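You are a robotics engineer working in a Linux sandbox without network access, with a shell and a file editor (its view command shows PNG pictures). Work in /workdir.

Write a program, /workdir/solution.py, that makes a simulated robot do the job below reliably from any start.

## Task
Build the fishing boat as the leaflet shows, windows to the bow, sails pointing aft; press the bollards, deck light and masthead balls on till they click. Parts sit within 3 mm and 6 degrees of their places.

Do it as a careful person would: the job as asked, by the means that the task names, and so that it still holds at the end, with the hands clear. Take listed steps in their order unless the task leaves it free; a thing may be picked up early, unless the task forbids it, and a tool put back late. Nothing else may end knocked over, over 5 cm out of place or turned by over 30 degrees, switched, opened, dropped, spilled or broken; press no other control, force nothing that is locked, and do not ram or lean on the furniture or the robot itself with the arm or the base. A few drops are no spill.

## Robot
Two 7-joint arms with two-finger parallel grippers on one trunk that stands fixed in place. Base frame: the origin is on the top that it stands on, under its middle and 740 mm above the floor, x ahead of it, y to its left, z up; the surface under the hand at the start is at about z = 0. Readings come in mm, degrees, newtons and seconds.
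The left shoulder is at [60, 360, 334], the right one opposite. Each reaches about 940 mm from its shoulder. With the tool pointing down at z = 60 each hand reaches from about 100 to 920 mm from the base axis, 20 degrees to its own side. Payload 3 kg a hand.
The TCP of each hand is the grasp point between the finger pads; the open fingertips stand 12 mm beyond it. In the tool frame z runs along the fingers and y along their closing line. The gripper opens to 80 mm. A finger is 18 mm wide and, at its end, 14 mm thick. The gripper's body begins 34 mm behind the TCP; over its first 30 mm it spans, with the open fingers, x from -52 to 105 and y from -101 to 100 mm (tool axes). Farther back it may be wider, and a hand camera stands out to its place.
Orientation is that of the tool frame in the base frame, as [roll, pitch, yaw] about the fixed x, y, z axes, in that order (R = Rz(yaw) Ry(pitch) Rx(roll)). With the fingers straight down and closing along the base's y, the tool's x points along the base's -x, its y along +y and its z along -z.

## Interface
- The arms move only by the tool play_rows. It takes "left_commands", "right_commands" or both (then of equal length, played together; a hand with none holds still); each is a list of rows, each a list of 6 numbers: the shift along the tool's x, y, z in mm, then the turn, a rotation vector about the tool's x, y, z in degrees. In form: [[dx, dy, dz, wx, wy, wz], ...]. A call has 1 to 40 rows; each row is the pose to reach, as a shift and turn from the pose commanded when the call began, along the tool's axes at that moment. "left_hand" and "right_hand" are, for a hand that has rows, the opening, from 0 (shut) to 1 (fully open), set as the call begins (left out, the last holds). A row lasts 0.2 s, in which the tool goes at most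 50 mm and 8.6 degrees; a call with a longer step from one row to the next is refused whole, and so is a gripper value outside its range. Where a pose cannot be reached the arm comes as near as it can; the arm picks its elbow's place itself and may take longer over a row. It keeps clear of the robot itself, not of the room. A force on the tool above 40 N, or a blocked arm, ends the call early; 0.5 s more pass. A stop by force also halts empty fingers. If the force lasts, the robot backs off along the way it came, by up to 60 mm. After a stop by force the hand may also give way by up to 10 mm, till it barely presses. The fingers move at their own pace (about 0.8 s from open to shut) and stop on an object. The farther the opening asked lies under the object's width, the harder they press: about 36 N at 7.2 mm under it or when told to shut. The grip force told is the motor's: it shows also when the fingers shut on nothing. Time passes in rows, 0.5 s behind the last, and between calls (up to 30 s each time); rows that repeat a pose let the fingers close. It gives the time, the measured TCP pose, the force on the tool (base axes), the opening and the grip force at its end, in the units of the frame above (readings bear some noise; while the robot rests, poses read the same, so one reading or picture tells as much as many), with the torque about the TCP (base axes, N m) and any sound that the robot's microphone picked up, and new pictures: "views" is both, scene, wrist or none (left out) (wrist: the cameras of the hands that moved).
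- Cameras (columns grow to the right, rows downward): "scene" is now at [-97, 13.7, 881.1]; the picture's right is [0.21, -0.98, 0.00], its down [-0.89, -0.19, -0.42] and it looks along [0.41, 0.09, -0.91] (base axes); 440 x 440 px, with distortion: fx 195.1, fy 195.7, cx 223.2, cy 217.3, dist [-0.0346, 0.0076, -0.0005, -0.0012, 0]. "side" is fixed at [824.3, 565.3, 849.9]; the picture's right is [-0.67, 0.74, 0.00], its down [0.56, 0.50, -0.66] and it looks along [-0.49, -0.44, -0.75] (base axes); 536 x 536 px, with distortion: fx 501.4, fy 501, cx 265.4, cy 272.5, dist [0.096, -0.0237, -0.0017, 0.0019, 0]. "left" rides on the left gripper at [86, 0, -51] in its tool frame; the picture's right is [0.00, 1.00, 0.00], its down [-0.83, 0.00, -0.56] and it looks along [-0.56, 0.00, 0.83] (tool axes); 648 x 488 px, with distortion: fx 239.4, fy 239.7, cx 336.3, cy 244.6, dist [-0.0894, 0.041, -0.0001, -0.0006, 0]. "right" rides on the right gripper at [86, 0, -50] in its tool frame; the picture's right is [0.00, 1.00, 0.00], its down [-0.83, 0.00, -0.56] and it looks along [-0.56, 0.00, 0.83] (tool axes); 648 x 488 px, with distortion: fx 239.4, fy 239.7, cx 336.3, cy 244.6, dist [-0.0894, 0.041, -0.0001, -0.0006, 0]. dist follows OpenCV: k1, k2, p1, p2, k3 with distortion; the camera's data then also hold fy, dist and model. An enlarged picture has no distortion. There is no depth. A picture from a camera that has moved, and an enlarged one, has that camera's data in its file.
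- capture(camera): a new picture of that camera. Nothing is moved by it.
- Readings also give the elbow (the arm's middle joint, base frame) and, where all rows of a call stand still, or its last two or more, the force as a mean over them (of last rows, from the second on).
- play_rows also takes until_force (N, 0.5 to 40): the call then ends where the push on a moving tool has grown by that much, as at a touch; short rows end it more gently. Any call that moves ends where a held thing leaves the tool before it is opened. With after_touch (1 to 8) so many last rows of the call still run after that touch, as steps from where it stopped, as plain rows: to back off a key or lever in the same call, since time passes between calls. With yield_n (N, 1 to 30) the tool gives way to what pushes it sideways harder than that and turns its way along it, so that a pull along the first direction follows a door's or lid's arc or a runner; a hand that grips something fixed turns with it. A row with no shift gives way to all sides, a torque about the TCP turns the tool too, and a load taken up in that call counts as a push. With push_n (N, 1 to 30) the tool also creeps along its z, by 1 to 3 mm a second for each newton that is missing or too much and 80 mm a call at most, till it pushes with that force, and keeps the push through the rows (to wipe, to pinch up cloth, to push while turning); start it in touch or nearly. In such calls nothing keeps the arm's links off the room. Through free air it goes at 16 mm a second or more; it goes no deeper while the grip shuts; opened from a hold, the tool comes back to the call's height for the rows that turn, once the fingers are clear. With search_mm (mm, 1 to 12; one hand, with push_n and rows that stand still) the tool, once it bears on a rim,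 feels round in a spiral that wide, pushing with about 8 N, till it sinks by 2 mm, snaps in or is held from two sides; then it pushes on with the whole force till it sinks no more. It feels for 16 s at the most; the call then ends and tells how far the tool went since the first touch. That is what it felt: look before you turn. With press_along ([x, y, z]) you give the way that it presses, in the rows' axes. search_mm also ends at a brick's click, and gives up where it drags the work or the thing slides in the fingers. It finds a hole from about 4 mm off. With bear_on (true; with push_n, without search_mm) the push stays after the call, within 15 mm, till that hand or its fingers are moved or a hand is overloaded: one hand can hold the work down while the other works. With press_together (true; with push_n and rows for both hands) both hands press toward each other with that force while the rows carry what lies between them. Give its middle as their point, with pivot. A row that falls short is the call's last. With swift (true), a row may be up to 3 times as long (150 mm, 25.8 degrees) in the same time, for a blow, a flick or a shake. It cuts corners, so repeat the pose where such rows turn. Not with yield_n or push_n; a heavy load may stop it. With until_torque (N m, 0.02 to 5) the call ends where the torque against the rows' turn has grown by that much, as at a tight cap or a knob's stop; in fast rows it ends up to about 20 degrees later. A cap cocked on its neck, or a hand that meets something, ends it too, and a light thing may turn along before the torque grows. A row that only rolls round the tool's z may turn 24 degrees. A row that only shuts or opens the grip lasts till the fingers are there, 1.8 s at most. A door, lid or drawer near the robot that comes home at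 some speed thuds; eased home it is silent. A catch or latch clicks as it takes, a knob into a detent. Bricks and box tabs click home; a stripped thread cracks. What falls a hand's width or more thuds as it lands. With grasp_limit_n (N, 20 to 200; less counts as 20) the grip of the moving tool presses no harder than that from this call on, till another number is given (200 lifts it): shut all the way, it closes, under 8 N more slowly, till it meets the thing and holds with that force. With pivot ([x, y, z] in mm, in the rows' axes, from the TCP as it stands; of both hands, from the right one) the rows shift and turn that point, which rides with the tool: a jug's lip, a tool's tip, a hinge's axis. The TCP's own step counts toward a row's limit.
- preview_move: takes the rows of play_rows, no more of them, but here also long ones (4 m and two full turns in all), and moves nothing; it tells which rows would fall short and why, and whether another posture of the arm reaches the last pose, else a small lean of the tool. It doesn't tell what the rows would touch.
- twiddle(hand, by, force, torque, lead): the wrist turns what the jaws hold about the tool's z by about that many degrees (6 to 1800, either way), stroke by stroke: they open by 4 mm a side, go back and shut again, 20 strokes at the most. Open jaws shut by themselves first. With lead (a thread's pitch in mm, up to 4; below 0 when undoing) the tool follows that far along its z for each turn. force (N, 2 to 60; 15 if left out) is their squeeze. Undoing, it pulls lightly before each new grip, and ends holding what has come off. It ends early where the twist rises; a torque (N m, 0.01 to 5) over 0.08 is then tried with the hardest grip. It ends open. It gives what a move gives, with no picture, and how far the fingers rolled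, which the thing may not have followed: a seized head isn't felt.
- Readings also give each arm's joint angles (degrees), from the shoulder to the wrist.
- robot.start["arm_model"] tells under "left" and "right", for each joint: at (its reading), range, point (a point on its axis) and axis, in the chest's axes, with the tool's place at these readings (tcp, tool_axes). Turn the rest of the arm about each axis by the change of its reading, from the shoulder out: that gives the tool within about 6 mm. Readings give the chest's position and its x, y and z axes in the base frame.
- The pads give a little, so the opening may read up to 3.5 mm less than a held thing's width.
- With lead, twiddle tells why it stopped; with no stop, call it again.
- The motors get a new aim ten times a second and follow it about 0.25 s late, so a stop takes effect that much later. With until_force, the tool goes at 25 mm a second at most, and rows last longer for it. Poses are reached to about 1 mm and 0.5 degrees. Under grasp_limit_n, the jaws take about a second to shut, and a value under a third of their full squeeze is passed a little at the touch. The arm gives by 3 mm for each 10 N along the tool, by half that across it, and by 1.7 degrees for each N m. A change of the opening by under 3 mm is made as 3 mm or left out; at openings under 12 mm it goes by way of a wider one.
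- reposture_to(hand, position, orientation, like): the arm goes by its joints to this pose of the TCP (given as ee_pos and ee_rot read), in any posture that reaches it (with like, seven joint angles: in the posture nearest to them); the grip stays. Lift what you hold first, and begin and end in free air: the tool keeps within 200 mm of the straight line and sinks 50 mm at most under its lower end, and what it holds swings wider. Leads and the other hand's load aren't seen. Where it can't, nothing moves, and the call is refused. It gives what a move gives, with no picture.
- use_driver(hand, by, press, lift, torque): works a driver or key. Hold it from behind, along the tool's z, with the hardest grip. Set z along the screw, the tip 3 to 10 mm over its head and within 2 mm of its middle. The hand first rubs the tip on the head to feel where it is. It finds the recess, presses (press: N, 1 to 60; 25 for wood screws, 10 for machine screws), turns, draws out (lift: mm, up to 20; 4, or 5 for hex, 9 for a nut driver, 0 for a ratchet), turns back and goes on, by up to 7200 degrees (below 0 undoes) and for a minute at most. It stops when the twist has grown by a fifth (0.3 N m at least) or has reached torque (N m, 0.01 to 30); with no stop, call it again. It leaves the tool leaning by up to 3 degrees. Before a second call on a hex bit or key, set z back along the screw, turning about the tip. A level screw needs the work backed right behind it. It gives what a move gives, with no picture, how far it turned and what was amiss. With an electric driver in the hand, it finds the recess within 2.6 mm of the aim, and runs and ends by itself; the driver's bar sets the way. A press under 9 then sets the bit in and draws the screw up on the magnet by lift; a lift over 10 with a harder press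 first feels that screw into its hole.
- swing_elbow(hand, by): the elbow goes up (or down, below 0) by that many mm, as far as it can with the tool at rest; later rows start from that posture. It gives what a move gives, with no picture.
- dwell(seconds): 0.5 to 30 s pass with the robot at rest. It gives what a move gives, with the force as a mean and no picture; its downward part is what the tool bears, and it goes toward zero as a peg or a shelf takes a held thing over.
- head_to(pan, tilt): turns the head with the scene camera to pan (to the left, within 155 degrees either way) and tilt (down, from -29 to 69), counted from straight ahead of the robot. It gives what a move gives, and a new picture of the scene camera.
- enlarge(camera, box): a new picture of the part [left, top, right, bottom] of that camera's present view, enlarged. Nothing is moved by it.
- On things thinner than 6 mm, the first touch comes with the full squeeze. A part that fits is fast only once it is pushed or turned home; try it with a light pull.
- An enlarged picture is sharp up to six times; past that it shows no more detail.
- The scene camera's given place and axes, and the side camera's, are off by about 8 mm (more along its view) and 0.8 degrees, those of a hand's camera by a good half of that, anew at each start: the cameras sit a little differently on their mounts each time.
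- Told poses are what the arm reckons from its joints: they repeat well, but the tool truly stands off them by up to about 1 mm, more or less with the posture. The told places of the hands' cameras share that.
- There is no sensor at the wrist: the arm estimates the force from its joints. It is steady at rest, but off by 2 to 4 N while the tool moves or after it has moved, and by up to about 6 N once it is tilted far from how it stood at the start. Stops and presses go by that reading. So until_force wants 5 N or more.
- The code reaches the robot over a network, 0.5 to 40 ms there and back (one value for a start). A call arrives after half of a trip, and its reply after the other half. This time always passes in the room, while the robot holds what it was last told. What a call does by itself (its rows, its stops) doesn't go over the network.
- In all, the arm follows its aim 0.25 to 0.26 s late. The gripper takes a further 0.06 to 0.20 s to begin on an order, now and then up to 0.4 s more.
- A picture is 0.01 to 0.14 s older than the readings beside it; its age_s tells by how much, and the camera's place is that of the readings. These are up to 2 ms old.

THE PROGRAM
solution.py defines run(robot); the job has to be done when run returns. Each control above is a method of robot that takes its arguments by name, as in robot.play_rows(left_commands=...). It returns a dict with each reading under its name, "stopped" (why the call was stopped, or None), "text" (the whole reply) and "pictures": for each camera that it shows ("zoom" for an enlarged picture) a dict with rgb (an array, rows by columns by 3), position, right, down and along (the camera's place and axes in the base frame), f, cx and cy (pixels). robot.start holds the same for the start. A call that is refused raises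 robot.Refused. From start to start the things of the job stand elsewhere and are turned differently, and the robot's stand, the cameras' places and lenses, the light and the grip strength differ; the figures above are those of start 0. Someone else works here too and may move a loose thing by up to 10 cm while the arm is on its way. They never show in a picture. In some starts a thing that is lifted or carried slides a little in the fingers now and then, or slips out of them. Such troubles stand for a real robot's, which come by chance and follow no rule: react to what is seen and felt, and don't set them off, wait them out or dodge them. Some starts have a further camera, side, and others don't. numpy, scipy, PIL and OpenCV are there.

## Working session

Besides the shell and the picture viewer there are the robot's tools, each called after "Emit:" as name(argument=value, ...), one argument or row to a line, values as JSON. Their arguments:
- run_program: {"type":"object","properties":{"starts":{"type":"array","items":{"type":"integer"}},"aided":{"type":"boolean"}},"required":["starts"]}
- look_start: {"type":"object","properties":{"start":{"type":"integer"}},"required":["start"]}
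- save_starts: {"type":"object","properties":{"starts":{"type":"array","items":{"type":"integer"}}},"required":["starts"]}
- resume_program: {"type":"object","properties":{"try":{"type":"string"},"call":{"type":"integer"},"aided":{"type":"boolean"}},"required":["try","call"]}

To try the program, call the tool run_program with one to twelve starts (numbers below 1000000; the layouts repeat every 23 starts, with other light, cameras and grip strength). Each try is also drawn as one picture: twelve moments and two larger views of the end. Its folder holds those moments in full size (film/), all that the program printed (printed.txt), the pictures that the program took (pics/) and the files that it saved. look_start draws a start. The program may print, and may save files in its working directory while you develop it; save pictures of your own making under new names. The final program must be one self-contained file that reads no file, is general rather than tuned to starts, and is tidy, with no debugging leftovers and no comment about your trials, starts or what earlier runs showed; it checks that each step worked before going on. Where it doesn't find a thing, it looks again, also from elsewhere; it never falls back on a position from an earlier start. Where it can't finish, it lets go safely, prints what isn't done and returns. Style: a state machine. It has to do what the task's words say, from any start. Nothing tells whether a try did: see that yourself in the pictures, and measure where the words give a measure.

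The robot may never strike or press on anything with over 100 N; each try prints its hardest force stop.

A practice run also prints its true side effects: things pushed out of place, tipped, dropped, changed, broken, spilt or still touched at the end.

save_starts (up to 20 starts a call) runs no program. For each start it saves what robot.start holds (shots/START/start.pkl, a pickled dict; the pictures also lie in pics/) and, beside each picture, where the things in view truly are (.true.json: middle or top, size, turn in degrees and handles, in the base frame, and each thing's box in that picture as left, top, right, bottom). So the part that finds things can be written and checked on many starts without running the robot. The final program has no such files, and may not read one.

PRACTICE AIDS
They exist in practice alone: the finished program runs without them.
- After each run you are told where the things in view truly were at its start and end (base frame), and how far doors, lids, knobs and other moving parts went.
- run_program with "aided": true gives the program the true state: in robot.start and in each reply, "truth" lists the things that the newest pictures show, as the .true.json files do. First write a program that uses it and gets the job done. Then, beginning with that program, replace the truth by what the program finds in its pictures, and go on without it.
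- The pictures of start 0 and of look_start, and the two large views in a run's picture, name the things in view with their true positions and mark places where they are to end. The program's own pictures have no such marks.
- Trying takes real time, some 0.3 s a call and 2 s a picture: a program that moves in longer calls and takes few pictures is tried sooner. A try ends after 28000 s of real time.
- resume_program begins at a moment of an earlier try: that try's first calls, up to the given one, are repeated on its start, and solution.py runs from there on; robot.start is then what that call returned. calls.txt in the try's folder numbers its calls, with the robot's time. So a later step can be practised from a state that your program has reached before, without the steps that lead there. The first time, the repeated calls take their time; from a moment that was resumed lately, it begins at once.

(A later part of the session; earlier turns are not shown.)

```bash
cd /workdir && cat > /tmp/t1.py <<'EOF'
exec(open('/workdir/dev/ev.py').read())
ims=[]
for run_,lo,hi in (('21_0',905,945),('21_5',608,625),('21_5',170,176)):
    grip=None
    for e in looks(run_):
        d=e['hands'][e['by']]
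        if lo<=e['call']<=hi and d['load'] and 'close_view' in e['caller'] and e['state']!='take':
            b,h,v=stage(e)
            if grip is not None: h.grip=grip; h.stand(v.tool)
            r=b.scout.measure_grip(h); grip=h.grip
            ims.append(crop(v,h.load.shape,[r[0][0],r[1][0]],300,f"{run_} {e['call']} {e['state']} {r[0][1]:.2f} {r[1][1]:.2f}",1.0))
sheet(ims[:12],4)
EOF
python3 /tmp/t1.py
```

```text
(no output)
```

View /workdir/v/a.png

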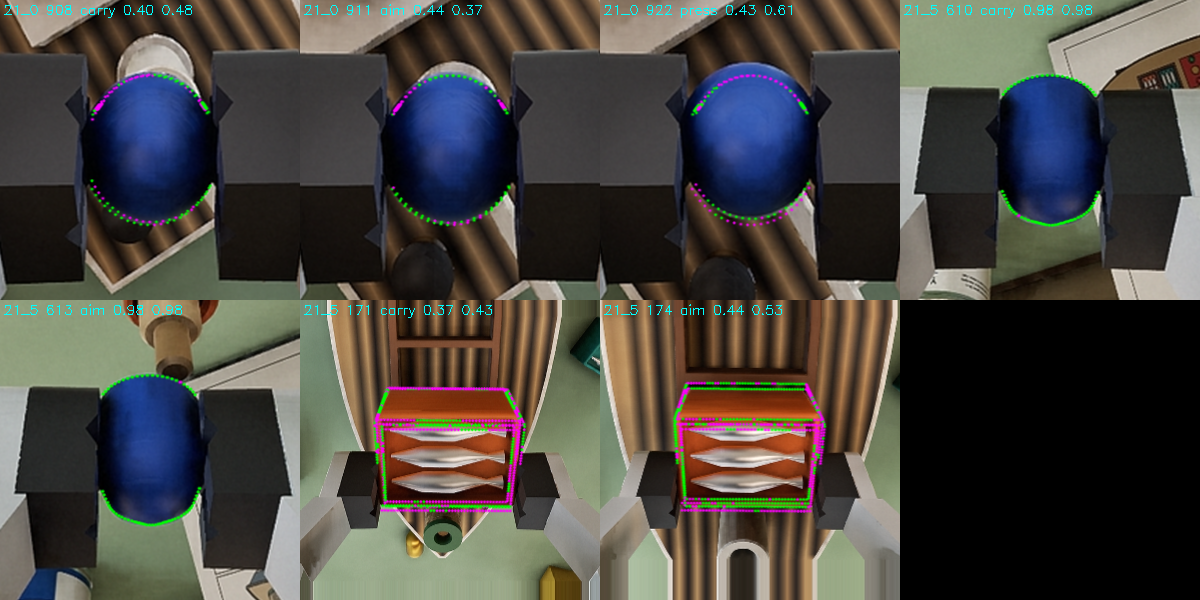

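```bash
cd /workdir && cat > /tmp/e2.py <<'EOF'
import sys; sys.path.insert(0,'dev'); from ed import *
sub('i_scout.py','''    def measure_grip(self, hand):
        """Looks at the held part, since it may have sagged or swung between the pads.

        A small part that has slid towards the camera looks much as if it had sagged, which is far likelier.
        """''','''    def measure_grip(self, hand, pressed=False):
        """Looks at the held part, since it may have sagged or swung between the pads, or been pressed up.

        A small part that has slid towards the camera looks much as if it had sagged, which is far likelier.
        """''')
sub('i_scout.py','[0], span(8, 0.5))\n        odds = 1 / (1 + 0.04 * np.hypot(np.hypot','[0], span(5, 0.5) + (4.5 if pressed else -3))\n        odds = 1 / (1 + 0.04 * np.hypot(np.hypot')
between('i_scout.py','    def measure_seat','    def measure_fitted','''    def measure_seat(self, hand, step, wide):
        """The pose in which the held part will sit, from the hull or from the part that is to carry it."""
        world = self.world
        view = hand.look(carry(world.hull.pose, np.add(step.seat, step.slide * UP)), 0.6 * step.kind.shape.radius + 20)
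        wide.screens = view.screens = world.screens([world.hull])
        hull, _ = refine([wide], HULL.shape, world.hull.pose, (2, 2, 1, 0.1, 0.1, 1), (3, 2, 2), step.seat)
        hull, _ = refine([view], HULL.shape, hull, (0.3, 0.3, 0, 0, 0, 0), (4, 3, 2))
        world.hull.put(hull)
        if step.on is None:
            return hull @ frame(step.seat)
        below = next(other for other in STEPS if other.name == step.on)
        carrier = world.parts[below]
        wide.screens = view.screens = world.screens(world.riders(carrier)[:1] + self.sleeves(below))
        if carrier.kind is MAST:
            carrier.put(leaning_mast([view], hull @ frame(below.seat)), world.hull)
        else:
            carrier.put(refine([wide, view], carrier.shape, carrier.pose, (0.5, 0.5, 0.3, 0.1, 0.1, 2))[0], world.hull)
        return carrier.pose @ frame(np.subtract(step.seat, below.seat))

    def sleeves(self, below):
        return [part for step, part in self.world.parts.items() if step.on == below.name and part.parent is self.world.hull]

''')
sub('i_scout.py','''class Scout:''','''def leaning_mast(views, upright):
    """The pose of a mast, which stands loosely in its socket, from where the pictures show its head."""
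    shifts = grid(span(7, 0.5), span(7, 0.5), [0.0])
    head = search(views[0], MASTHEAD, [upright], shifts, 1 / (1 + 0.02 * np.linalg.norm(shifts, axis=1)))
    head, share = refine(views, MASTHEAD, head, (1, 1, 0.3, 0, 0, 0), (5, 3, 2))
    sway = (head - upright)[:3, 3]
    global DBG; DBG = head, share
    lean = np.degrees(np.cross(UP, sway) / MASTHEAD.high[2])
    return frame(upright[:3, 3] + sway * UP, rotation=spin(lean) @ upright[:3, :3])


class Scout:''')
sub('d_kit.py','COLLAR = Kind','''MASTHEAD = Shape([peg(2.9, 130, 140)], [circle(5, 130)], [lathe([(5, 0), (5, 130)])], step=0.4)
COLLAR = Kind''')
EOF
python3 /tmp/e2.py; python3 build.py dev/tail.py dev/opt.py; cat > dev/t_tip.py <<'EOF'
exec(open('/workdir/dev/ev.py').read())
ims=[]
for run_ in runs(*A):
    L=looks(run_)
    for i,e in enumerate(L):
        st=next((s for s in STEPS if s.name==e['step']),None)
        if st and st.on and 'mast' in st.on and 'measure_seat' in e['caller']:
            w=next(x for x in L[:i][::-1] if 'wide' in x['caller'])
            wide=stage(w)[2]; b,h,v=stage(e); seat=b.scout.measure_seat(h,st,wide)
            below=next(s for s in STEPS if s.name==st.on); up=b.world.hull.pose@frame(below.seat); m=b.by[st.on].pose
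            head,share=DBG; sway=(head-up)[:3,3]; y=h.pose[:3,1]; x=unit(np.cross(y,UP)); AX=np.c_[x,y,UP]
            tip=carry(up,140*UP); ang=np.degrees(np.arccos(unit(v.eye-tip)[2]))
            c=carry(m,70*UP); T=[t for t in truth_at(run_,e['call']) if 'mast' in t['name'] and np.linalg.norm(t['centre']-c)<9]
            two=''
            if L[i+1]['state']=='aim':
                v2=stage(L[i+1])[2]; v2.screens=b.world.screens([b.by[st.on]]+b.scout.sleeves(below))
                h2,s2=refine([v,v2],MASTHEAD,head,(2,2,1,0,0,0),(5,3,2)); two=f'two {((h2-up)[:3,3]@AX).round(1)} {s2:.2f}'
            _print(run_,e['call'],st.name[:10],'view %.0f'%ang,'sway',(sway@AX).round(1),'%.2f'%share,two,'truth',[(((t['centre']-carry(up,70*UP))@AX).round(1).tolist(),t['tilt']) for t in T])
            S=Shape([peg(2.9,130,140)],[circle(5,130)],[lathe([(5,120),(5,130)])],step=.8)
            ims.append(crop(v,S,[head],200,f"{run_} {e['call']} {share:.2f}",.9))
sheet(ims,6)
EOF
python3 dev/t_tip.py 21_0 21_1 21_5 21_9
```

```text
21_0 760 mast colla view 43 sway [-1.2 -0.3 -0. ] 0.57 two [-1.2 -0.3 -0.1] 0.51 truth [([0.0, -1.4, -0.4], 0)]
21_0 782 orange sai view 28 sway [ 1.1 -1.3  0. ] 0.48 two [ 1.4 -1.1  0. ] 0.46 truth [([-1.1, -0.8, -0.5], 0)]
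21_0 806 white sail view 31 sway [ 0.2  0.  -0. ] 0.62 two [-0.1  0.1 -0.1] 0.64 truth [([0.7, 0.2, -0.5], 0)]
21_0 850 fore masth view 29 sway [-2.5  1.9  0. ] 0.48 two [-2.5  1.9 -0. ] 0.49 truth [([1.8, -0.4, -0.5], 1)]
21_0 909 aft masthe view 5 sway [0. 0. 0.] 0.00 two [ 0.2 -0.2  0. ] 0.27 truth [([1.6, 0.2, -0.6], 1)]
21_1 498 mast colla view 31 sway [-0.3  0.  -0. ] 0.58 two [-0.3  0.  -0. ] 0.55 truth [([-0.3, 0.0, -0.3], 0)]
21_1 525 orange sai view 28 sway [-4.1  6.2  0. ] 0.62 two [-4.   6.4  0. ] 0.63 truth [([-0.0, -0.7, -0.4], 0)]
21_1 554 white sail view 29 sway [-0.8  0.4  0. ] 0.47 two [-0.6  0.4  0. ] 0.53 truth [([0.0, 0.8, -0.2], 0)]
21_1 575 fore masth view 38 sway [ 2.6 -0.6 -0. ] 0.57 two [ 2.6 -0.6 -0. ] 0.52 truth [([0.9, -0.6, -0.4], 1)]
21_5 525 mast colla view 44 sway [-0.5 -0.2 -0. ] 0.62 two [-0.5 -0.1 -0. ] 0.56 truth [([-0.3, 0.1, -0.4], 0)]
21_5 553 orange sai view 35 sway [-0.8 -0.3  0. ] 0.48 two [-0.6 -0.3  0. ] 0.48 truth [([0.7, -0.2, -0.4], 0)]
21_5 588 white sail view 16 sway [-2.   0.8  0. ] 0.50 two [-1.9  0.8  0. ] 0.27 truth [([-1.0, 1.4, -0.4], 0)]
21_5 611 fore masth view 40 sway [-3.7  4.  -0. ] 0.61 two [-3.7  4.2 -0.1] 0.55 truth [([-1.3, 2.7, -0.5], 2)]
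21_5 662 fore masth view 39 sway [1.6 4.1 0. ] 0.62 two [ 1.6  4.1 -0. ] 0.55 truth [([1.3, 2.5, -0.5], 2)]
21_5 705 fore masth view 5 sway [-4.1 -0.7 -0. ] 0.79 two [-4.1 -0.7 -0. ] 0.56 truth [([-1.8, -1.0, -0.6], 2)]
```

View /workdir/v/a.png

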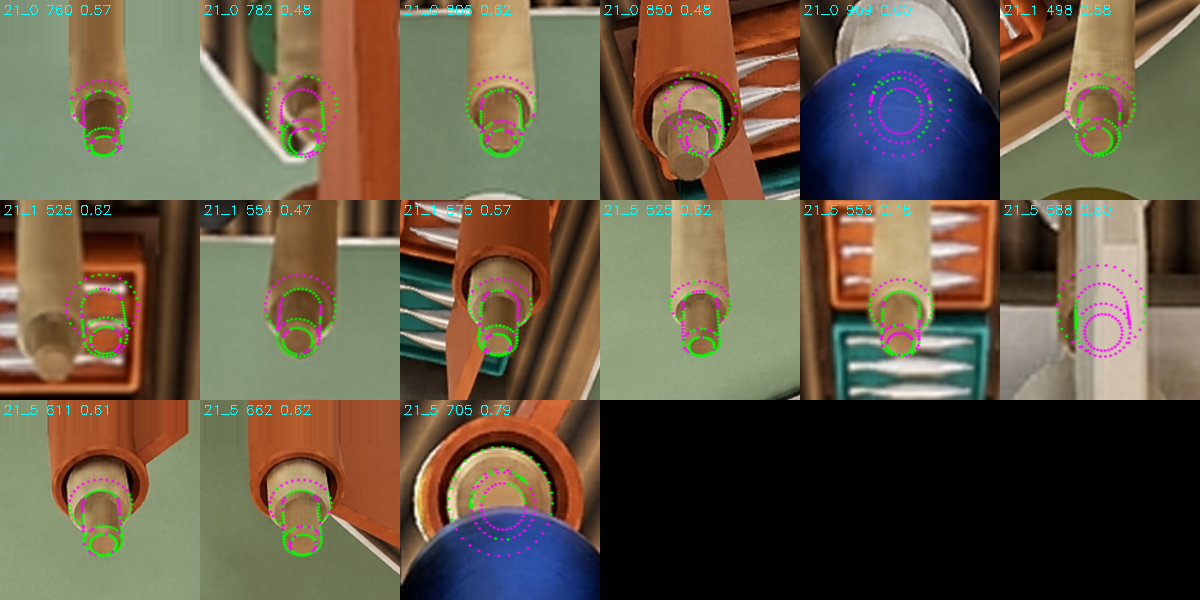

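```bash
cd /workdir && cat > /tmp/e3.py <<'EOF'
import sys; sys.path.insert(0,'dev'); from ed import *
sub('d_kit.py','''MASTHEAD = Shape([peg(2.9, 130, 140)], [circle(5, 130)], [lathe([(5, 0), (5, 130)])], step=0.4)
''','')
sub('d_kit.py','lathe([(5, 18.2), (5, 130)])','peg(5, 18.2, 130)')
sub('d_kit.py','''@dataclass(eq=False)
class Kind:''','''def rigged_mast_shape(bottom, top):
    """A mast's head over the sleeve of a sail, which reaches from `bottom` to `top`."""
    return Shape([lathe([(8, bottom), (8, top)]), peg(5, top - 1, 130), peg(2.9, 130, 140)], [circle(5.45, top)], step=0.5)


@dataclass(eq=False)
class Kind:''')
between('i_scout.py','def leaning_mast','class Scout:','''def leaning_mast(view, shape, upright):
    """The pose of a rigged mast, which its sail's weight pulls askew in the socket."""
    leans = grid(span(3, 0.75), span(3, 0.75), [0.0])
    odds = 1 / (1 + 0.02 * np.linalg.norm(leans, axis=1, keepdims=True))
    pose = search(view, shape, [upright @ frame(rotation=spin(lean)) for lean in leans],
                  grid(span(0.8, 0.4), span(0.8, 0.4), [0.0]), odds)
    global DBG; DBG = refine([view], shape, pose, (0.3, 0.3, 0.1, 0.5, 0.5, 0), (5, 3, 2, 2))
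    return DBG[0]


''')
between('i_scout.py','        wide.screens = view.screens = world.screens(world.riders','    def measure_fitted','''        sail = next((other for other in STEPS[:STEPS.index(step)] if other.on == step.on and other.racked), None)
        if sail:
            bottom = sail.seat[2] - below.seat[2]
            view.screens = world.screens([carrier, world.parts[sail]])
            pose = leaning_mast(view, rigged_mast_shape(bottom, bottom + sail.kind.shape.high[2]), hull @ frame(below.seat))
        else:
            wide.screens = view.screens = world.screens([carrier])
            spread = (0.5, 0.5, 0.3, 0.1, 0.1, 2) if carrier.kind.period else (0.2, 0.2, 0.1, 0.7, 0.7, 0)
            pose, _ = refine([wide, view], carrier.shape, carrier.pose, spread)
        carrier.put(pose, world.hull)
        return pose @ frame(np.subtract(step.seat, below.seat))

''')
EOF
python3 /tmp/e3.py; python3 build.py dev/tail.py dev/opt.py; cat > dev/t_tip.py <<'EOF'
exec(open('/workdir/dev/ev.py').read())
ims=[]
for run_ in runs(*A):
    L=looks(run_)
    for i,e in enumerate(L):
        st=next((s for s in STEPS if s.name==e['step']),None)
        if st and st.on and 'mast' in st.on and 'measure_seat' in e['caller']:
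            w=next(x for x in L[:i][::-1] if 'wide' in x['caller'])
            wide=stage(w)[2]; b,h,v=stage(e); DBG=(0,0); t0=time.time(); seat=b.scout.measure_seat(h,st,wide)
            below=next(s for s in STEPS if s.name==st.on); up=b.world.hull.pose@frame(below.seat); m=b.by[st.on].pose
            share=DBG[1]; sway=carry(m,140*UP)-carry(up,140*UP); y=h.pose[:3,1]; x=unit(np.cross(y,UP)); AX=np.c_[x,y,UP]
            tip=carry(up,140*UP); ang=np.degrees(np.arccos(unit(v.eye-tip)[2]))
            c=carry(m,70*UP); T=[t for t in truth_at(run_,e['call']) if 'mast' in t['name'] and np.linalg.norm(t['centre']-c)<9]
            _print(run_,e['call'],st.name[:10],'view %.0f'%ang,'sway',(sway@AX).round(1),'lean %.1f share %.2f'%(lean_of(m),share),'truth',[(((t['centre']-carry(up,70*UP))@AX).round(1).tolist(),t['tilt']) for t in T],'%.1fs'%(time.time()-t0))
            S=Shape([peg(2.9,130,140),peg(5,124,130)],step=.8)
            ims.append(crop(v,S,[m],200,f"{run_} {e['call']} {share:.2f}",.9))
sheet(ims,6)
EOF
python3 dev/t_tip.py 21_0 21_1 21_5 21_9
```

```text
21_0 760 mast colla view 43 sway [ 0.4 -0.2  0. ] lean 0.2 share 0.00 truth [([0.0, -1.4, -0.4], 0)] 0.1s
21_0 782 orange sai view 28 sway [-1.1  0.3 -0. ] lean 0.4 share 0.00 truth [([-1.1, -0.8, -0.5], 0)] 0.1s
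21_0 806 white sail view 31 sway [-0.2  0.1 -0. ] lean 0.1 share 0.00 truth [([0.7, 0.2, -0.5], 0)] 0.1s
21_0 850 fore masth view 29 sway [ 2.3  0.1 -0. ] lean 0.7 share 0.68 truth [([1.8, -0.4, -0.5], 1)] 0.4s
21_0 909 aft masthe view 5 sway [ 5.1  3.  -0.1] lean 2.2 share 0.95 truth [([1.6, 0.2, -0.6], 1)] 0.4s
21_1 498 mast colla view 31 sway [-0.3 -0.   0. ] lean 0.1 share 0.00 truth [([-0.3, 0.0, -0.3], 0)] 0.1s
21_1 525 orange sai view 28 sway [ 0.1 -1.  -0. ] lean 0.4 share 0.00 truth [([-0.0, -0.7, -0.4], 0)] 0.1s
21_1 554 white sail view 29 sway [-0.3  0.4 -0. ] lean 0.2 share 0.00 truth [([0.0, 0.8, -0.2], 0)] 0.1s
21_1 575 fore masth view 38 sway [ 4.3 -0.9 -0.1] lean 2.2 share 0.63 truth [([0.9, -0.6, -0.4], 1)] 0.5s
21_5 525 mast colla view 44 sway [-0.6 -0.2 -0. ] lean 0.2 share 0.00 truth [([-0.3, 0.1, -0.4], 0)] 0.1s
21_5 553 orange sai view 35 sway [-0.3 -0.6 -0. ] lean 0.3 share 0.00 truth [([0.7, -0.2, -0.4], 0)] 0.1s
21_5 588 white sail view 16 sway [-0.1  1.2 -0. ] lean 0.5 share 0.00 truth [([-1.0, 1.4, -0.4], 0)] 0.1s
21_5 611 fore masth view 40 sway [-2.4  4.3 -0.1] lean 2.2 share 0.48 truth [([-1.3, 2.7, -0.5], 2)] 0.4s
21_5 662 fore masth view 39 sway [ 3.2  4.5 -0.1] lean 2.2 share 0.55 truth [([1.3, 2.5, -0.5], 2)] 0.4s
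21_5 705 fore masth view 5 sway [ 0.1 -0.8 -0. ] lean 0.5 share 0.53 truth [([-1.8, -1.0, -0.6], 2)] 0.5s
```

View /workdir/v/a.png

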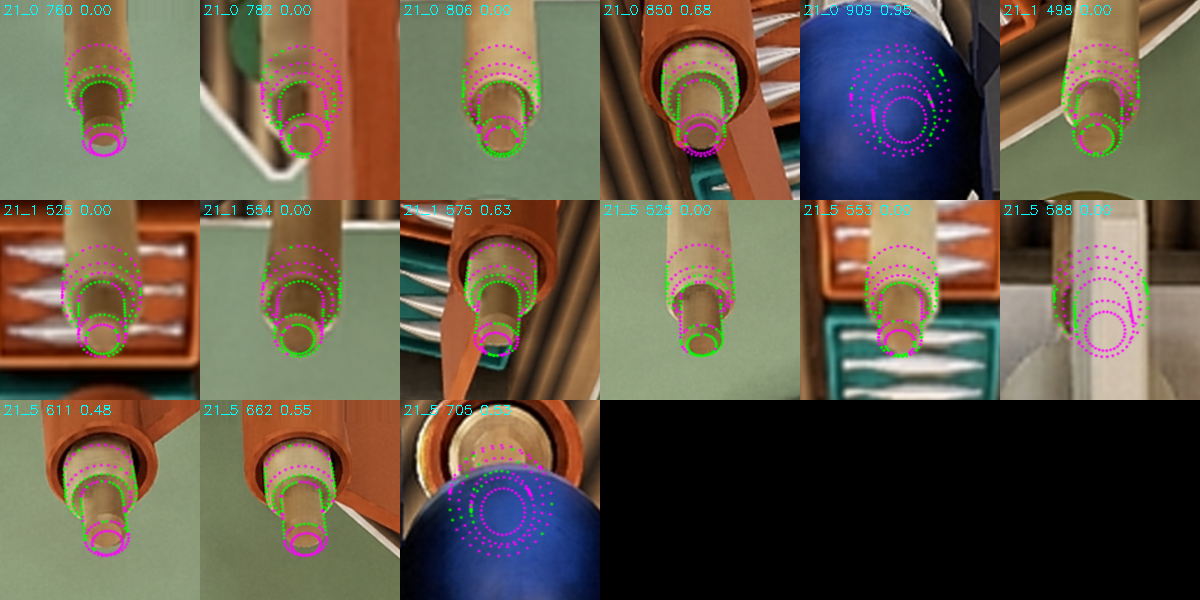

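```bash
cd /workdir && cat > /tmp/t2.py <<'EOF'
exec(open('/workdir/dev/ev.py').read())
ims=[]
HEAD=Shape([peg(2.9,130,140),peg(5,123,130)],step=.4)
for run_,call,sw in (('21_0',850,(2.3,.1)),('21_1',575,(2.6,-.6)),('21_5',611,(-3.7,4)),('21_5',662,(1.6,4.1)),('21_5',705,(-4.1,-.7)),('21_0',909,(3,1))):
    e=at(run_,call); L=looks(run_); i=L.index(e) if 0 else [x['call'] for x in L].index(call)
    st=next(s for s in STEPS if s.name==e['step']); w=next(x for x in L[:i][::-1] if 'wide' in x['caller'])
    wide=stage(w)[2]; b,h,v=stage(e); b.scout.measure_seat(h,st,wide)
    below=next(s for s in STEPS if s.name==st.on); up=b.world.hull.pose@frame(below.seat)
    y=h.pose[:3,1]; x=unit(np.cross(y,UP)); s=sw[0]*x+sw[1]*y
    P=frame(up[:3,3],rotation=spin(np.degrees(np.cross(UP,s)/140))@up[:3,:3])
    v.screens=[(h.load.shape,h.load.pose)]
    P,sh=refine([v],HEAD,P,(1,1,0,0,0,0),(5,3,2))
    top=124 if 'fore' in st.name else 107
    S=Shape([peg(2.9,130,140),peg(5,top,130),lathe([(8,top-8),(8,top)])],[circle(6.4,top)],step=.8)
    ims.append(crop(v,S,[P],400,f"{run_} {call} {sh:.2f}",.75))
sheet(ims,3)
EOF
python3 /tmp/t2.py
```

```text
(no output)
```

View /workdir/v/a.png

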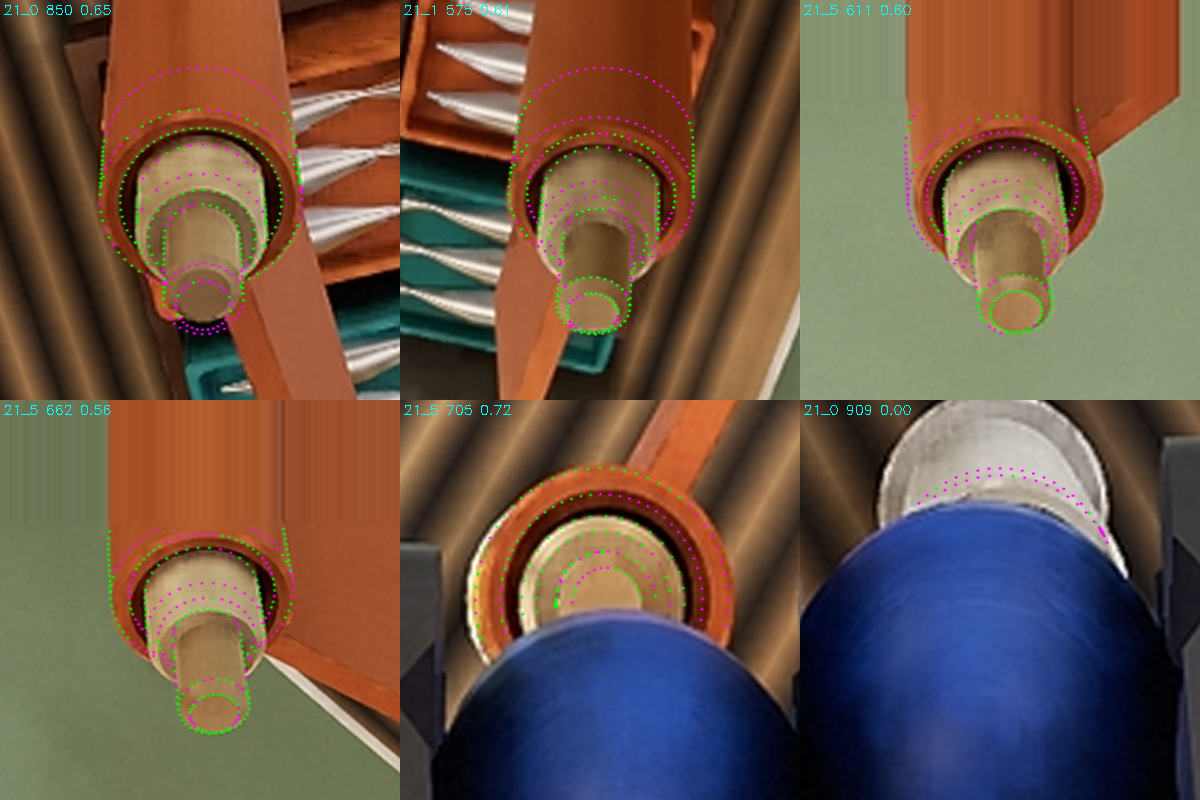

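```bash
cd /workdir && cat > /tmp/e4.py <<'EOF'
import sys; sys.path.insert(0,'dev'); from ed import *
between('d_kit.py','def rigged_mast_shape','@dataclass','''def rigged_mast_shape(bottom, top):
    """A mast's head over the sleeve of a sail, which reaches from `bottom` to `top`."""
    return Shape([lathe([(8, bottom), (8, top)]), peg(5, top, 130), peg(2.9, 130, 139.6)], [circle(6.3, top)], step=0.5)


''')
sub('d_kit.py','[circle(5.45, height)]','[circle(6.3, height)]')
sub('d_kit.py','peg(2.9, 130, 140)','peg(2.9, 130, 139.6)')
between('i_scout.py','def leaning_mast','class Scout:','')
between('i_scout.py','        sail = next((other for other in STEPS[:STEPS','    def measure_fitted','''        for sail in STEPS[:STEPS.index(step)]:
            if sail.racked and sail.on == step.on:
                self.measure_lean(view, below, sail)
        wide.screens = view.screens = world.screens([carrier])
        spread = (0.5, 0.5, 0.3, 0.1, 0.1, 2) if carrier.kind.period else (0.2, 0.2, 0.1, 0.7, 0.7, 0)
        pose, share = refine([wide, view], carrier.shape, carrier.pose, spread, (10, 7, 5, 3, 2, 2))
        global DBG; DBG = carrier.pose, share
        carrier.put(pose, world.hull)
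        return carrier.pose @ frame(np.subtract(step.seat, below.seat))

    def measure_lean(self, view, mast, sail):
        """Finds how a sail's weight has pulled its mast askew in the socket."""
        world, bottom = self.world, sail.seat[2] - mast.seat[2]
        shape, upright = rigged_mast_shape(bottom, bottom + sail.kind.shape.high[2]), world.hull.pose @ frame(mast.seat)
        view.screens = world.screens([world.parts[mast], world.parts[sail]])
        leans = grid(span(3, 0.75), span(3, 0.75), [0.0])
        pose = search(view, shape, [upright @ frame(rotation=spin(lean)) for lean in leans],
                      grid(span(0.8, 0.4), span(0.8, 0.4), [0.0]), 1 / (1 + 0.02 * np.hypot(leans[:, :1], leans[:, 1:2])))
        pose, _ = refine([view], shape, pose, (0.3, 0.3, 0.1, 0.5, 0.5, 0), (5, 3, 2))
        world.parts[mast].put(pose, world.hull)
        world.parts[sail].put(pose @ frame(bottom * UP, yaw_of(world.parts[sail].local)), world.hull)

''')
EOF
python3 /tmp/e4.py; python3 build.py dev/tail.py dev/opt.py; sed -i "s/DBG=(0,0); t0/DBG=(np.eye(4),0); t0/; s/'lean %.1f share/'first',((carry(DBG[0],140*UP)-carry(up,140*UP))@AX).round(1),'lean %.1f share/; s/peg(2.9,130,140)/peg(2.9,130,139.6)/" dev/t_tip.py; python3 dev/t_tip.py 21_0 21_1 21_5 21_9
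```

```text
21_0 760 mast colla view 43 sway [-0.9 -0.3 -0. ] first [0. 0. 0.] lean 0.4 share 0.64 truth [([0.0, -1.4, -0.4], 0)] 0.1s
21_0 782 orange sai view 28 sway [-1.1  0.3 -0. ] first [-1.1  0.6 -0. ] lean 0.4 share 0.73 truth [([-1.1, -0.8, -0.5], 0)] 0.2s
21_0 806 white sail view 31 sway [0.1 0.1 0. ] first [0. 0. 0.] lean 0.1 share 0.74 truth [([0.7, 0.2, -0.5], 0)] 0.1s
21_0 850 fore masth view 29 sway [ 1.7  0.1 -0. ] first [ 2.3  0.1 -0. ] lean 0.5 share 0.57 truth [([1.8, -0.4, -0.5], 1)] 0.5s
21_0 909 aft masthe view 5 sway [ 5.1  3.  -0.1] first [ 5.1  3.  -0.1] lean 2.2 share 0.00 truth [([1.6, 0.2, -0.6], 1)] 0.4s
21_1 498 mast colla view 31 sway [-0. -0.  0.] first [0. 0. 0.] lean 0.0 share 0.69 truth [([-0.3, 0.0, -0.3], 0)] 0.1s
21_1 525 orange sai view 28 sway [ 0. -1. -0.] first [-0.1 -0.3  0. ] lean 0.4 share 0.66 truth [([-0.0, -0.7, -0.4], 0)] 0.2s
21_1 554 white sail view 29 sway [-0.1  0.4 -0. ] first [0. 0. 0.] lean 0.1 share 0.70 truth [([0.0, 0.8, -0.2], 0)] 0.1s
21_1 575 fore masth view 38 sway [ 2.9 -0.6 -0. ] first [ 3.5 -0.8 -0. ] lean 1.2 share 0.63 truth [([0.9, -0.6, -0.4], 1)] 0.5s
21_5 525 mast colla view 44 sway [-0.2 -0.2 -0. ] first [0. 0. 0.] lean 0.1 share 0.68 truth [([-0.3, 0.1, -0.4], 0)] 0.1s
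21_5 553 orange sai view 35 sway [-0.1 -0.6 -0. ] first [ 0.1  0.6 -0. ] lean 0.2 share 0.65 truth [([0.7, -0.2, -0.4], 0)] 0.2s
21_5 588 white sail view 16 sway [-0.1  1.2 -0. ] first [0. 0. 0.] lean 0.5 share 0.69 truth [([-1.0, 1.4, -0.4], 0)] 0.2s
21_5 611 fore masth view 40 sway [-3.4  4.2 -0.1] first [-2.6  4.3 -0.1] lean 2.4 share 0.65 truth [([-1.3, 2.7, -0.5], 2)] 0.5s
21_5 662 fore masth view 39 sway [ 2.   4.3 -0.1] first [ 2.   4.3 -0.1] lean 1.7 share 0.55 truth [([1.3, 2.5, -0.5], 2)] 0.5s
21_5 705 fore masth view 5 sway [ 0.7 -0.8 -0. ] first [-0.4 -0.6 -0. ] lean 0.6 share 0.00 truth [([-1.8, -1.0, -0.6], 2)] 0.5s
```

View /workdir/v/a.png

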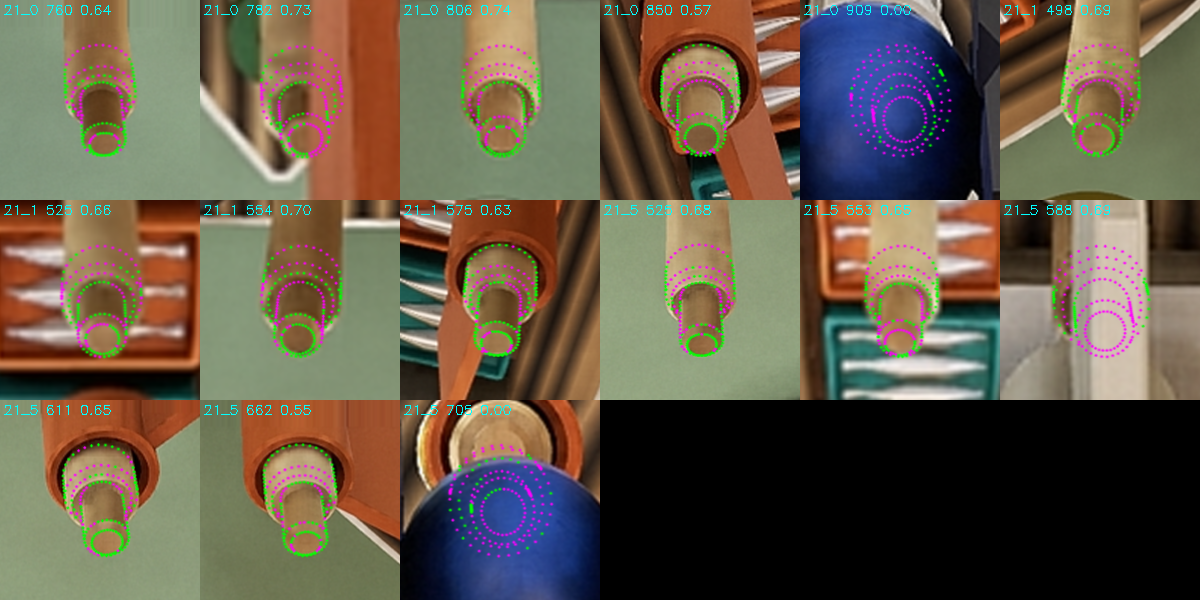

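```bash
cd /workdir && cat > /tmp/t3.py <<'EOF'
exec(open('/workdir/dev/ev.py').read())
for run_ in runs('21_0','21_1','21_5'):
    last={}; _print(run_); E={e['call']:e for e in looks(run_)}
    for k,name,kw,r in calls_of(run_):
        if isinstance(r,dict) and r.get('truth') and k in E and 'fore mast' in E[k]['done']:
            H=np.array(E[k]['things']['hull'][0])
            for t in r['truth']:
                if 'mast' in t['name'] and 'collar' not in t['name'] or 'sail' in t['name']:
                    c=carry(inverse(H),t['centre'])
                    if abs(c[1])>12 or c[2]>150: continue
                    key=t['name']+str(c[0]>0); val=(t['centre'],t['tilt'])
                    if last.get(key)!=val and 'sail' not in key: _print('  ',k,E[k]['state'],E[k]['step'],'|',t['name'],(c-[FORE_MAST if c[0]>0 else AFT_MAST,0,132]).round(1),t['tilt'],'F' if c[0]>0 else 'A')
                    last[key]=val
EOF
python3 /tmp/t3.py | head -70; ls runs/021_start0
```

```text
21_0
   723 approach aft mast | mast [-0.5 -1.2 -0.6] 0 F
   742 check aft mast | mast [-0.3 -1.5 -0.6] 0 A
   789 check orange sail | mast [-2.1  0.2 -0.5] 1 F
   813 check white sail | mast [-1.7  0.8 -0.5] 1 A
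   866 press fore masthead ball | mast [-1.6 -0.2 -0.5] 1 F
   869 check fore masthead ball | mast [-2.6 -0.2 -0.5] 2 F
   922 press aft masthead ball | mast [ 0.5  0.7 -0.6] 0 A
   925 check aft masthead ball | mast [-1.5  0.7 -0.6] 1 A
21_1
   457 approach aft mast | mast [ 0.   0.5 -0.2] 0 F
   483 check aft mast | mast [-0.   0.2 -0.2] 0 A
   532 check orange sail | mast [-1.   0.7 -0.4] 1 F
   561 check white sail | mast [-1.  -0.9 -0.2] 1 A
   597 press fore masthead ball | mast [-4.  -0.6 -0.4] 4 F
   600 check fore masthead ball | mast [-2.  -0.6 -0.4] 2 F
21_5
   483 approach aft mast | mast [-0.9 -0.5 -0.3] 0 F
   509 check aft mast | mast [-0.6 -1.  -0.3] 0 A
   532 check mast collar | mast [-0.3  0.2 -0.3] 0 A
   568 check orange sail | mast [-2.7  0.1 -0.4] 2 F
   595 check white sail | mast [-2.   0.4 -0.4] 1 A
   632 press fore masthead ball | mast [-1.9 -1.8 -0.5] 2 F
   635 check fore masthead ball | mast [-2.9 -0.8 -0.5] 2 F
   720 press fore masthead ball | mast [-2.1 -1.8 -0.6] 4 F
   723 check fore masthead ball | mast [-1.2 -0.8 -0.6] 2 F
calls.pkl
calls.txt
events.pkl
film
film.png
log.txt
pics
printed.txt
snaps.jsonl
solution.py
```

```bash
cd /workdir && for s in 0 1 5; do awk '/== check/{n=$4" "$5" "$6} /measure_fitted/{sub(/.*measure_fitted:/,""); print n"|"$0}' runs/021_start$s/log.txt | sed 's/t=[0-9]*//' | cut -c1-110; echo; done
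```

```text
winch drum | 1 cover 0.88 share 0.83 off [0.1, -0.15, 0.05] [0.1, 0.0, -0.0] 0.1s
port bollard | 1 cover 0.75 share 0.70 off [-0.09, 0.16, 0.27] [-0.0, -0.0, -0.0] 0.1s
starboard bollard | 1 cover 0.81 share 0.88 off [-0.07, -0.03, 0.19] [0.0, -0.0, 0.0] 0.1s
orange fish load| 1 cover 0.96 share 0.63 off [0.02, 0.41, -0.24] [-0.2, -0.2, -0.6] 0.1s
teal fish load| 1 cover 0.91 share 0.56 off [0.14, -0.22, 0.31] [0.1, -0.0, -0.2] 0.1s
deckhouse  | 1 cover 0.97 share 0.96 off [0.48, -0.08, 0.08] [-0.0, 0.3, 0.1] 0.1s
smokestack  | 1 cover 0.97 share 0.62 off [-0.0, -0.08, 0.0] [0.0, 0.0, 0.0] 0.1s
wheelhouse  | 1 cover 0.95 share 0.77 off [0.01, -0.13, -0.37] [0.1, 0.1, 0.0] 0.4s
cabin roof | 1 cover 0.86 share 0.87 off [0.07, 0.17, -0.01] [0.0, -0.0, 0.0] 0.2s
deck light | 1 cover 0.40 share 0.56 off [-0.15, 0.05, -0.03] [-0.0, -0.0, -0.0] 0.1s
deck light | 2 cover 0.50 share 0.45 off [-0.13, 0.12, -0.0] [-0.0, -0.0, -0.0] 0.2s
red side lamp| 1 cover 0.83 share 0.73 off [0.2, 0.01, -0.03] [0.0, 0.0, -0.0] 0.1s
green side lamp| 1 cover 0.50 share 0.57 off [0.15, 0.03, 0.01] [-0.0, 0.0, -0.0] 0.1s
fore mast | 1 cover 0.92 share 0.77 off [-0.12, 0.01, -0.16] [0.1, -0.1, 0.0] 0.1s
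aft mast | 1 cover 0.98 share 0.71 off [-0.12, -0.06, -0.08] [0.2, -0.1, 0.0] 0.1s
mast collar | 1 cover 0.50 share 0.62 off [0.01, 0.14, -0.06] [-0.0, -0.0, -0.0] 0.1s
orange sail | 1 cover 0.93 share 0.75 off [-0.05, 0.46, -0.01] [-0.2, -0.0, -0.0] 0.5s
white sail | 1 cover 0.91 share 0.62 off [-0.04, 0.0, 0.01] [-0.2, -0.0, -0.2] 0.5s
fore masthead ball| 1 cover 0.67 share 0.24 off [0.02, -0.0, 9.48] [-0.0, 0.0, -0.0] 0.1s
fore masthead ball| 2 cover 0.52 share 0.10 off [0.0, 0.03, 0.0] [-0.0, 0.0, -0.0] 0.1s
fore masthead ball| 1 cover 0.46 share 0.05 off [0.01, -0.02, -0.01] [0.0, 0.0, -0.0] 0.1s
fore masthead ball| 2 cover 0.48 share 0.04 off [0.01, -0.02, -0.01] [0.0, 0.0, -0.0] 0.1s
aft masthead ball| 1 cover 0.50 share 0.50 off [0.18, -0.14, -0.0] [0.0, 0.0, 0.0] 0.1s
aft masthead ball| 1 cover 0.60 share 0.09 off [0.0, -0.0, -0.0] [0.0, 0.0, 0.0] 0.1s
aft masthead ball| 2 cover 0.61 share 0.09 off [0.01, -0.03, -0.03] [0.0, 0.0, 0.0] 0.1s

winch drum | 1 cover 0.86 share 0.84 off [0.06, -0.18, 0.18] [0.1, 0.0, -0.0] 0.1s
port bollard | 1 cover 0.78 share 0.68 off [0.09, -0.02, 0.12] [0.0, 0.0, -0.0] 0.1s
starboard bollard | 1 cover 0.29 share 0.15 off [0.0, -0.02, -0.02] [0.0, -0.0, -0.0] 0.1s
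starboard bollard | 2 cover 0.31 share 0.09 off [-0.01, -0.01, -0.01] [-0.0, -0.0, -0.0] 0.1s
starboard bollard | 1 cover 0.30 share 0.08 off [-0.0, 0.02, 0.02] [-0.0, -0.0, -0.0] 0.1s
starboard bollard | 2 cover 0.32 share 0.06 off [0.02, 0.0, -0.0] [-0.0, 0.0, 0.0] 0.1s
orange fish load| 1 cover 0.95 share 0.61 off [0.08, -0.3, -0.31] [0.1, -0.1, -0.1] 0.1s
teal fish load| 1 cover 0.86 share 0.67 off [-0.07, -0.14, 0.94] [0.0, 0.1, -0.5] 0.1s
deckhouse  | 1 cover 0.93 share 0.83 off [0.29, -0.44, 0.2] [0.1, 0.3, -0.1] 0.1s
smokestack  | 1 cover 0.89 share 0.52 off [0.02, -0.13, -0.1] [0.1, 0.0, 0.0] 0.1s
wheelhouse  | 1 cover 0.96 share 0.77 off [0.29, -0.0, -0.04] [0.0, 0.1, 0.0] 0.4s
cabin roof | 1 cover 0.87 share 0.74 off [-0.37, 0.5, 0.06] [-0.0, -0.1, -0.2] 0.1s
deck light | 1 cover 0.55 share 0.64 off [-0.01, 0.01, -0.02] [-0.0, 0.0, 0.0] 0.1s
red side lamp| 1 cover 0.89 share 0.59 off [-0.23, 0.04, -0.04] [-0.0, -0.0, -0.0] 0.1s
green side lamp| 1 cover 0.40 share 0.66 off [0.2, 0.05, -0.11] [-0.0, 0.0, 0.0] 0.1s
green side lamp| 2 cover 0.53 share 0.65 off [0.29, 0.23, -0.04] [-0.1, 0.1, 0.0] 0.2s
fore mast | 1 cover 0.96 share 0.80 off [-0.16, 0.06, 0.06] [-0.0, 0.0, 0.0] 0.1s
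aft mast | 1 cover 0.96 share 0.79 off [-0.01, -0.03, -0.06] [0.0, 0.0, -0.0] 0.1s
mast collar | 1 cover 0.80 share 0.64 off [0.07, 0.1, -0.05] [-0.0, 0.0, 0.0] 0.1s
orange sail | 1 cover 0.93 share 0.71 off [-0.09, 0.44, 0.02] [-0.0, -0.1, 0.1] 0.6s
white sail | 1 cover 0.62 share 0.71 off [-0.06, -0.19, 0.01] [0.2, -0.0, 0.8] 0.5s
fore masthead ball| 1 cover 0.00 share 0.26 off [-0.02, 0.11, -0.01] [-0.0, -0.0, 0.0] 0.1s
fore masthead ball| 2 cover 0.00 share 0.18 off [0.0, 0.11, -0.01] [-0.0, -0.0, 0.0] 0.1s

winch drum | 1 cover 0.86 share 0.82 off [0.39, -0.33, -0.15] [0.1, 0.1, 0.0] 0.1s
port bollard | 1 cover 0.84 share 0.70 off [-0.08, 0.32, 0.44] [-0.1, -0.0, -0.0] 0.1s
starboard bollard | 1 cover 0.74 share 0.67 off [0.01, -0.09, -0.02] [0.0, 0.0, -0.0] 0.1s
orange fish load| 1 cover 0.94 share 0.52 off [-0.13, -0.21, -0.22] [0.1, -0.1, 0.4] 0.1s
teal fish load| 1 cover 0.86 share 0.66 off [0.1, -0.16, 0.62] [0.1, 0.1, -0.4] 0.1s
deckhouse  | 1 cover 0.99 share 0.96 off [-0.32, 0.23, 0.26] [-0.1, -0.1, -0.1] 0.1s
smokestack  | 1 cover 0.96 share 0.57 off [-0.09, -0.27, -0.14] [0.1, 0.0, -0.0] 0.1s
wheelhouse  | 1 cover 0.95 share 0.64 off [-0.21, -0.29, -0.39] [0.2, -0.2, -0.1] 0.4s
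cabin roof | 1 cover 0.85 share 0.78 off [0.13, -0.51, -0.29] [0.0, -0.0, 0.3] 0.1s
deck light | 1 cover 0.43 share 0.95 off [0.12, -0.05, 0.02] [0.0, 0.1, -0.0] 0.1s
red side lamp| 1 cover 0.96 share 0.73 off [-0.27, -0.08, -0.02] [0.0, -0.0, -0.0] 0.1s
green side lamp| 1 cover 0.56 share 0.52 off [-0.29, 0.05, -0.02] [-0.0, -0.0, 0.0] 0.1s
fore mast | 1 cover 0.95 share 0.72 off [0.05, -0.0, -0.1] [-0.0, 0.1, 0.0] 0.1s
aft mast | 1 cover 0.96 share 0.72 off [-0.01, -0.12, -0.07] [0.3, 0.0, -0.0] 0.1s
mast collar | 1 cover 0.70 share 0.59 off [0.05, -0.14, -0.09] [0.0, 0.0, -0.0] 0.1s
orange sail | 1 cover 0.66 share 0.60 off [-0.01, -0.49, -0.01] [0.3, -0.0, 0.2] 0.6s
white sail | 1 cover 0.91 share 0.69 off [-0.06, -0.01, -0.01] [0.2, -0.1, -0.4] 0.5s
fore masthead ball| 1 cover 0.00 share 0.06 off [-0.02, 0.0, -0.01] [-0.0, -0.0, 0.0] 0.1s
fore masthead ball| 2 cover 0.00 share 0.10 off [-0.09, -0.01, -0.01] [-0.0, -0.0, 0.0] 0.1s
fore masthead ball| 1 cover 0.00 share 0.09 off [0.01, -0.0, -0.01] [-0.0, 0.0, 0.0] 0.1s
fore masthead ball| 2 cover 0.00 share 0.10 off [-0.05, -0.0, 0.02] [0.0, -0.0, 0.0] 0.1s
fore masthead ball| 1 cover 0.00 share 0.13 off [-0.03, 0.06, 0.0] [-0.0, -0.0, 0.0] 0.1s
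fore masthead ball| 2 cover 0.00 share 0.09 off [-0.01, 0.06, -0.0] [-0.0, -0.0, 0.0] 0.1s
```

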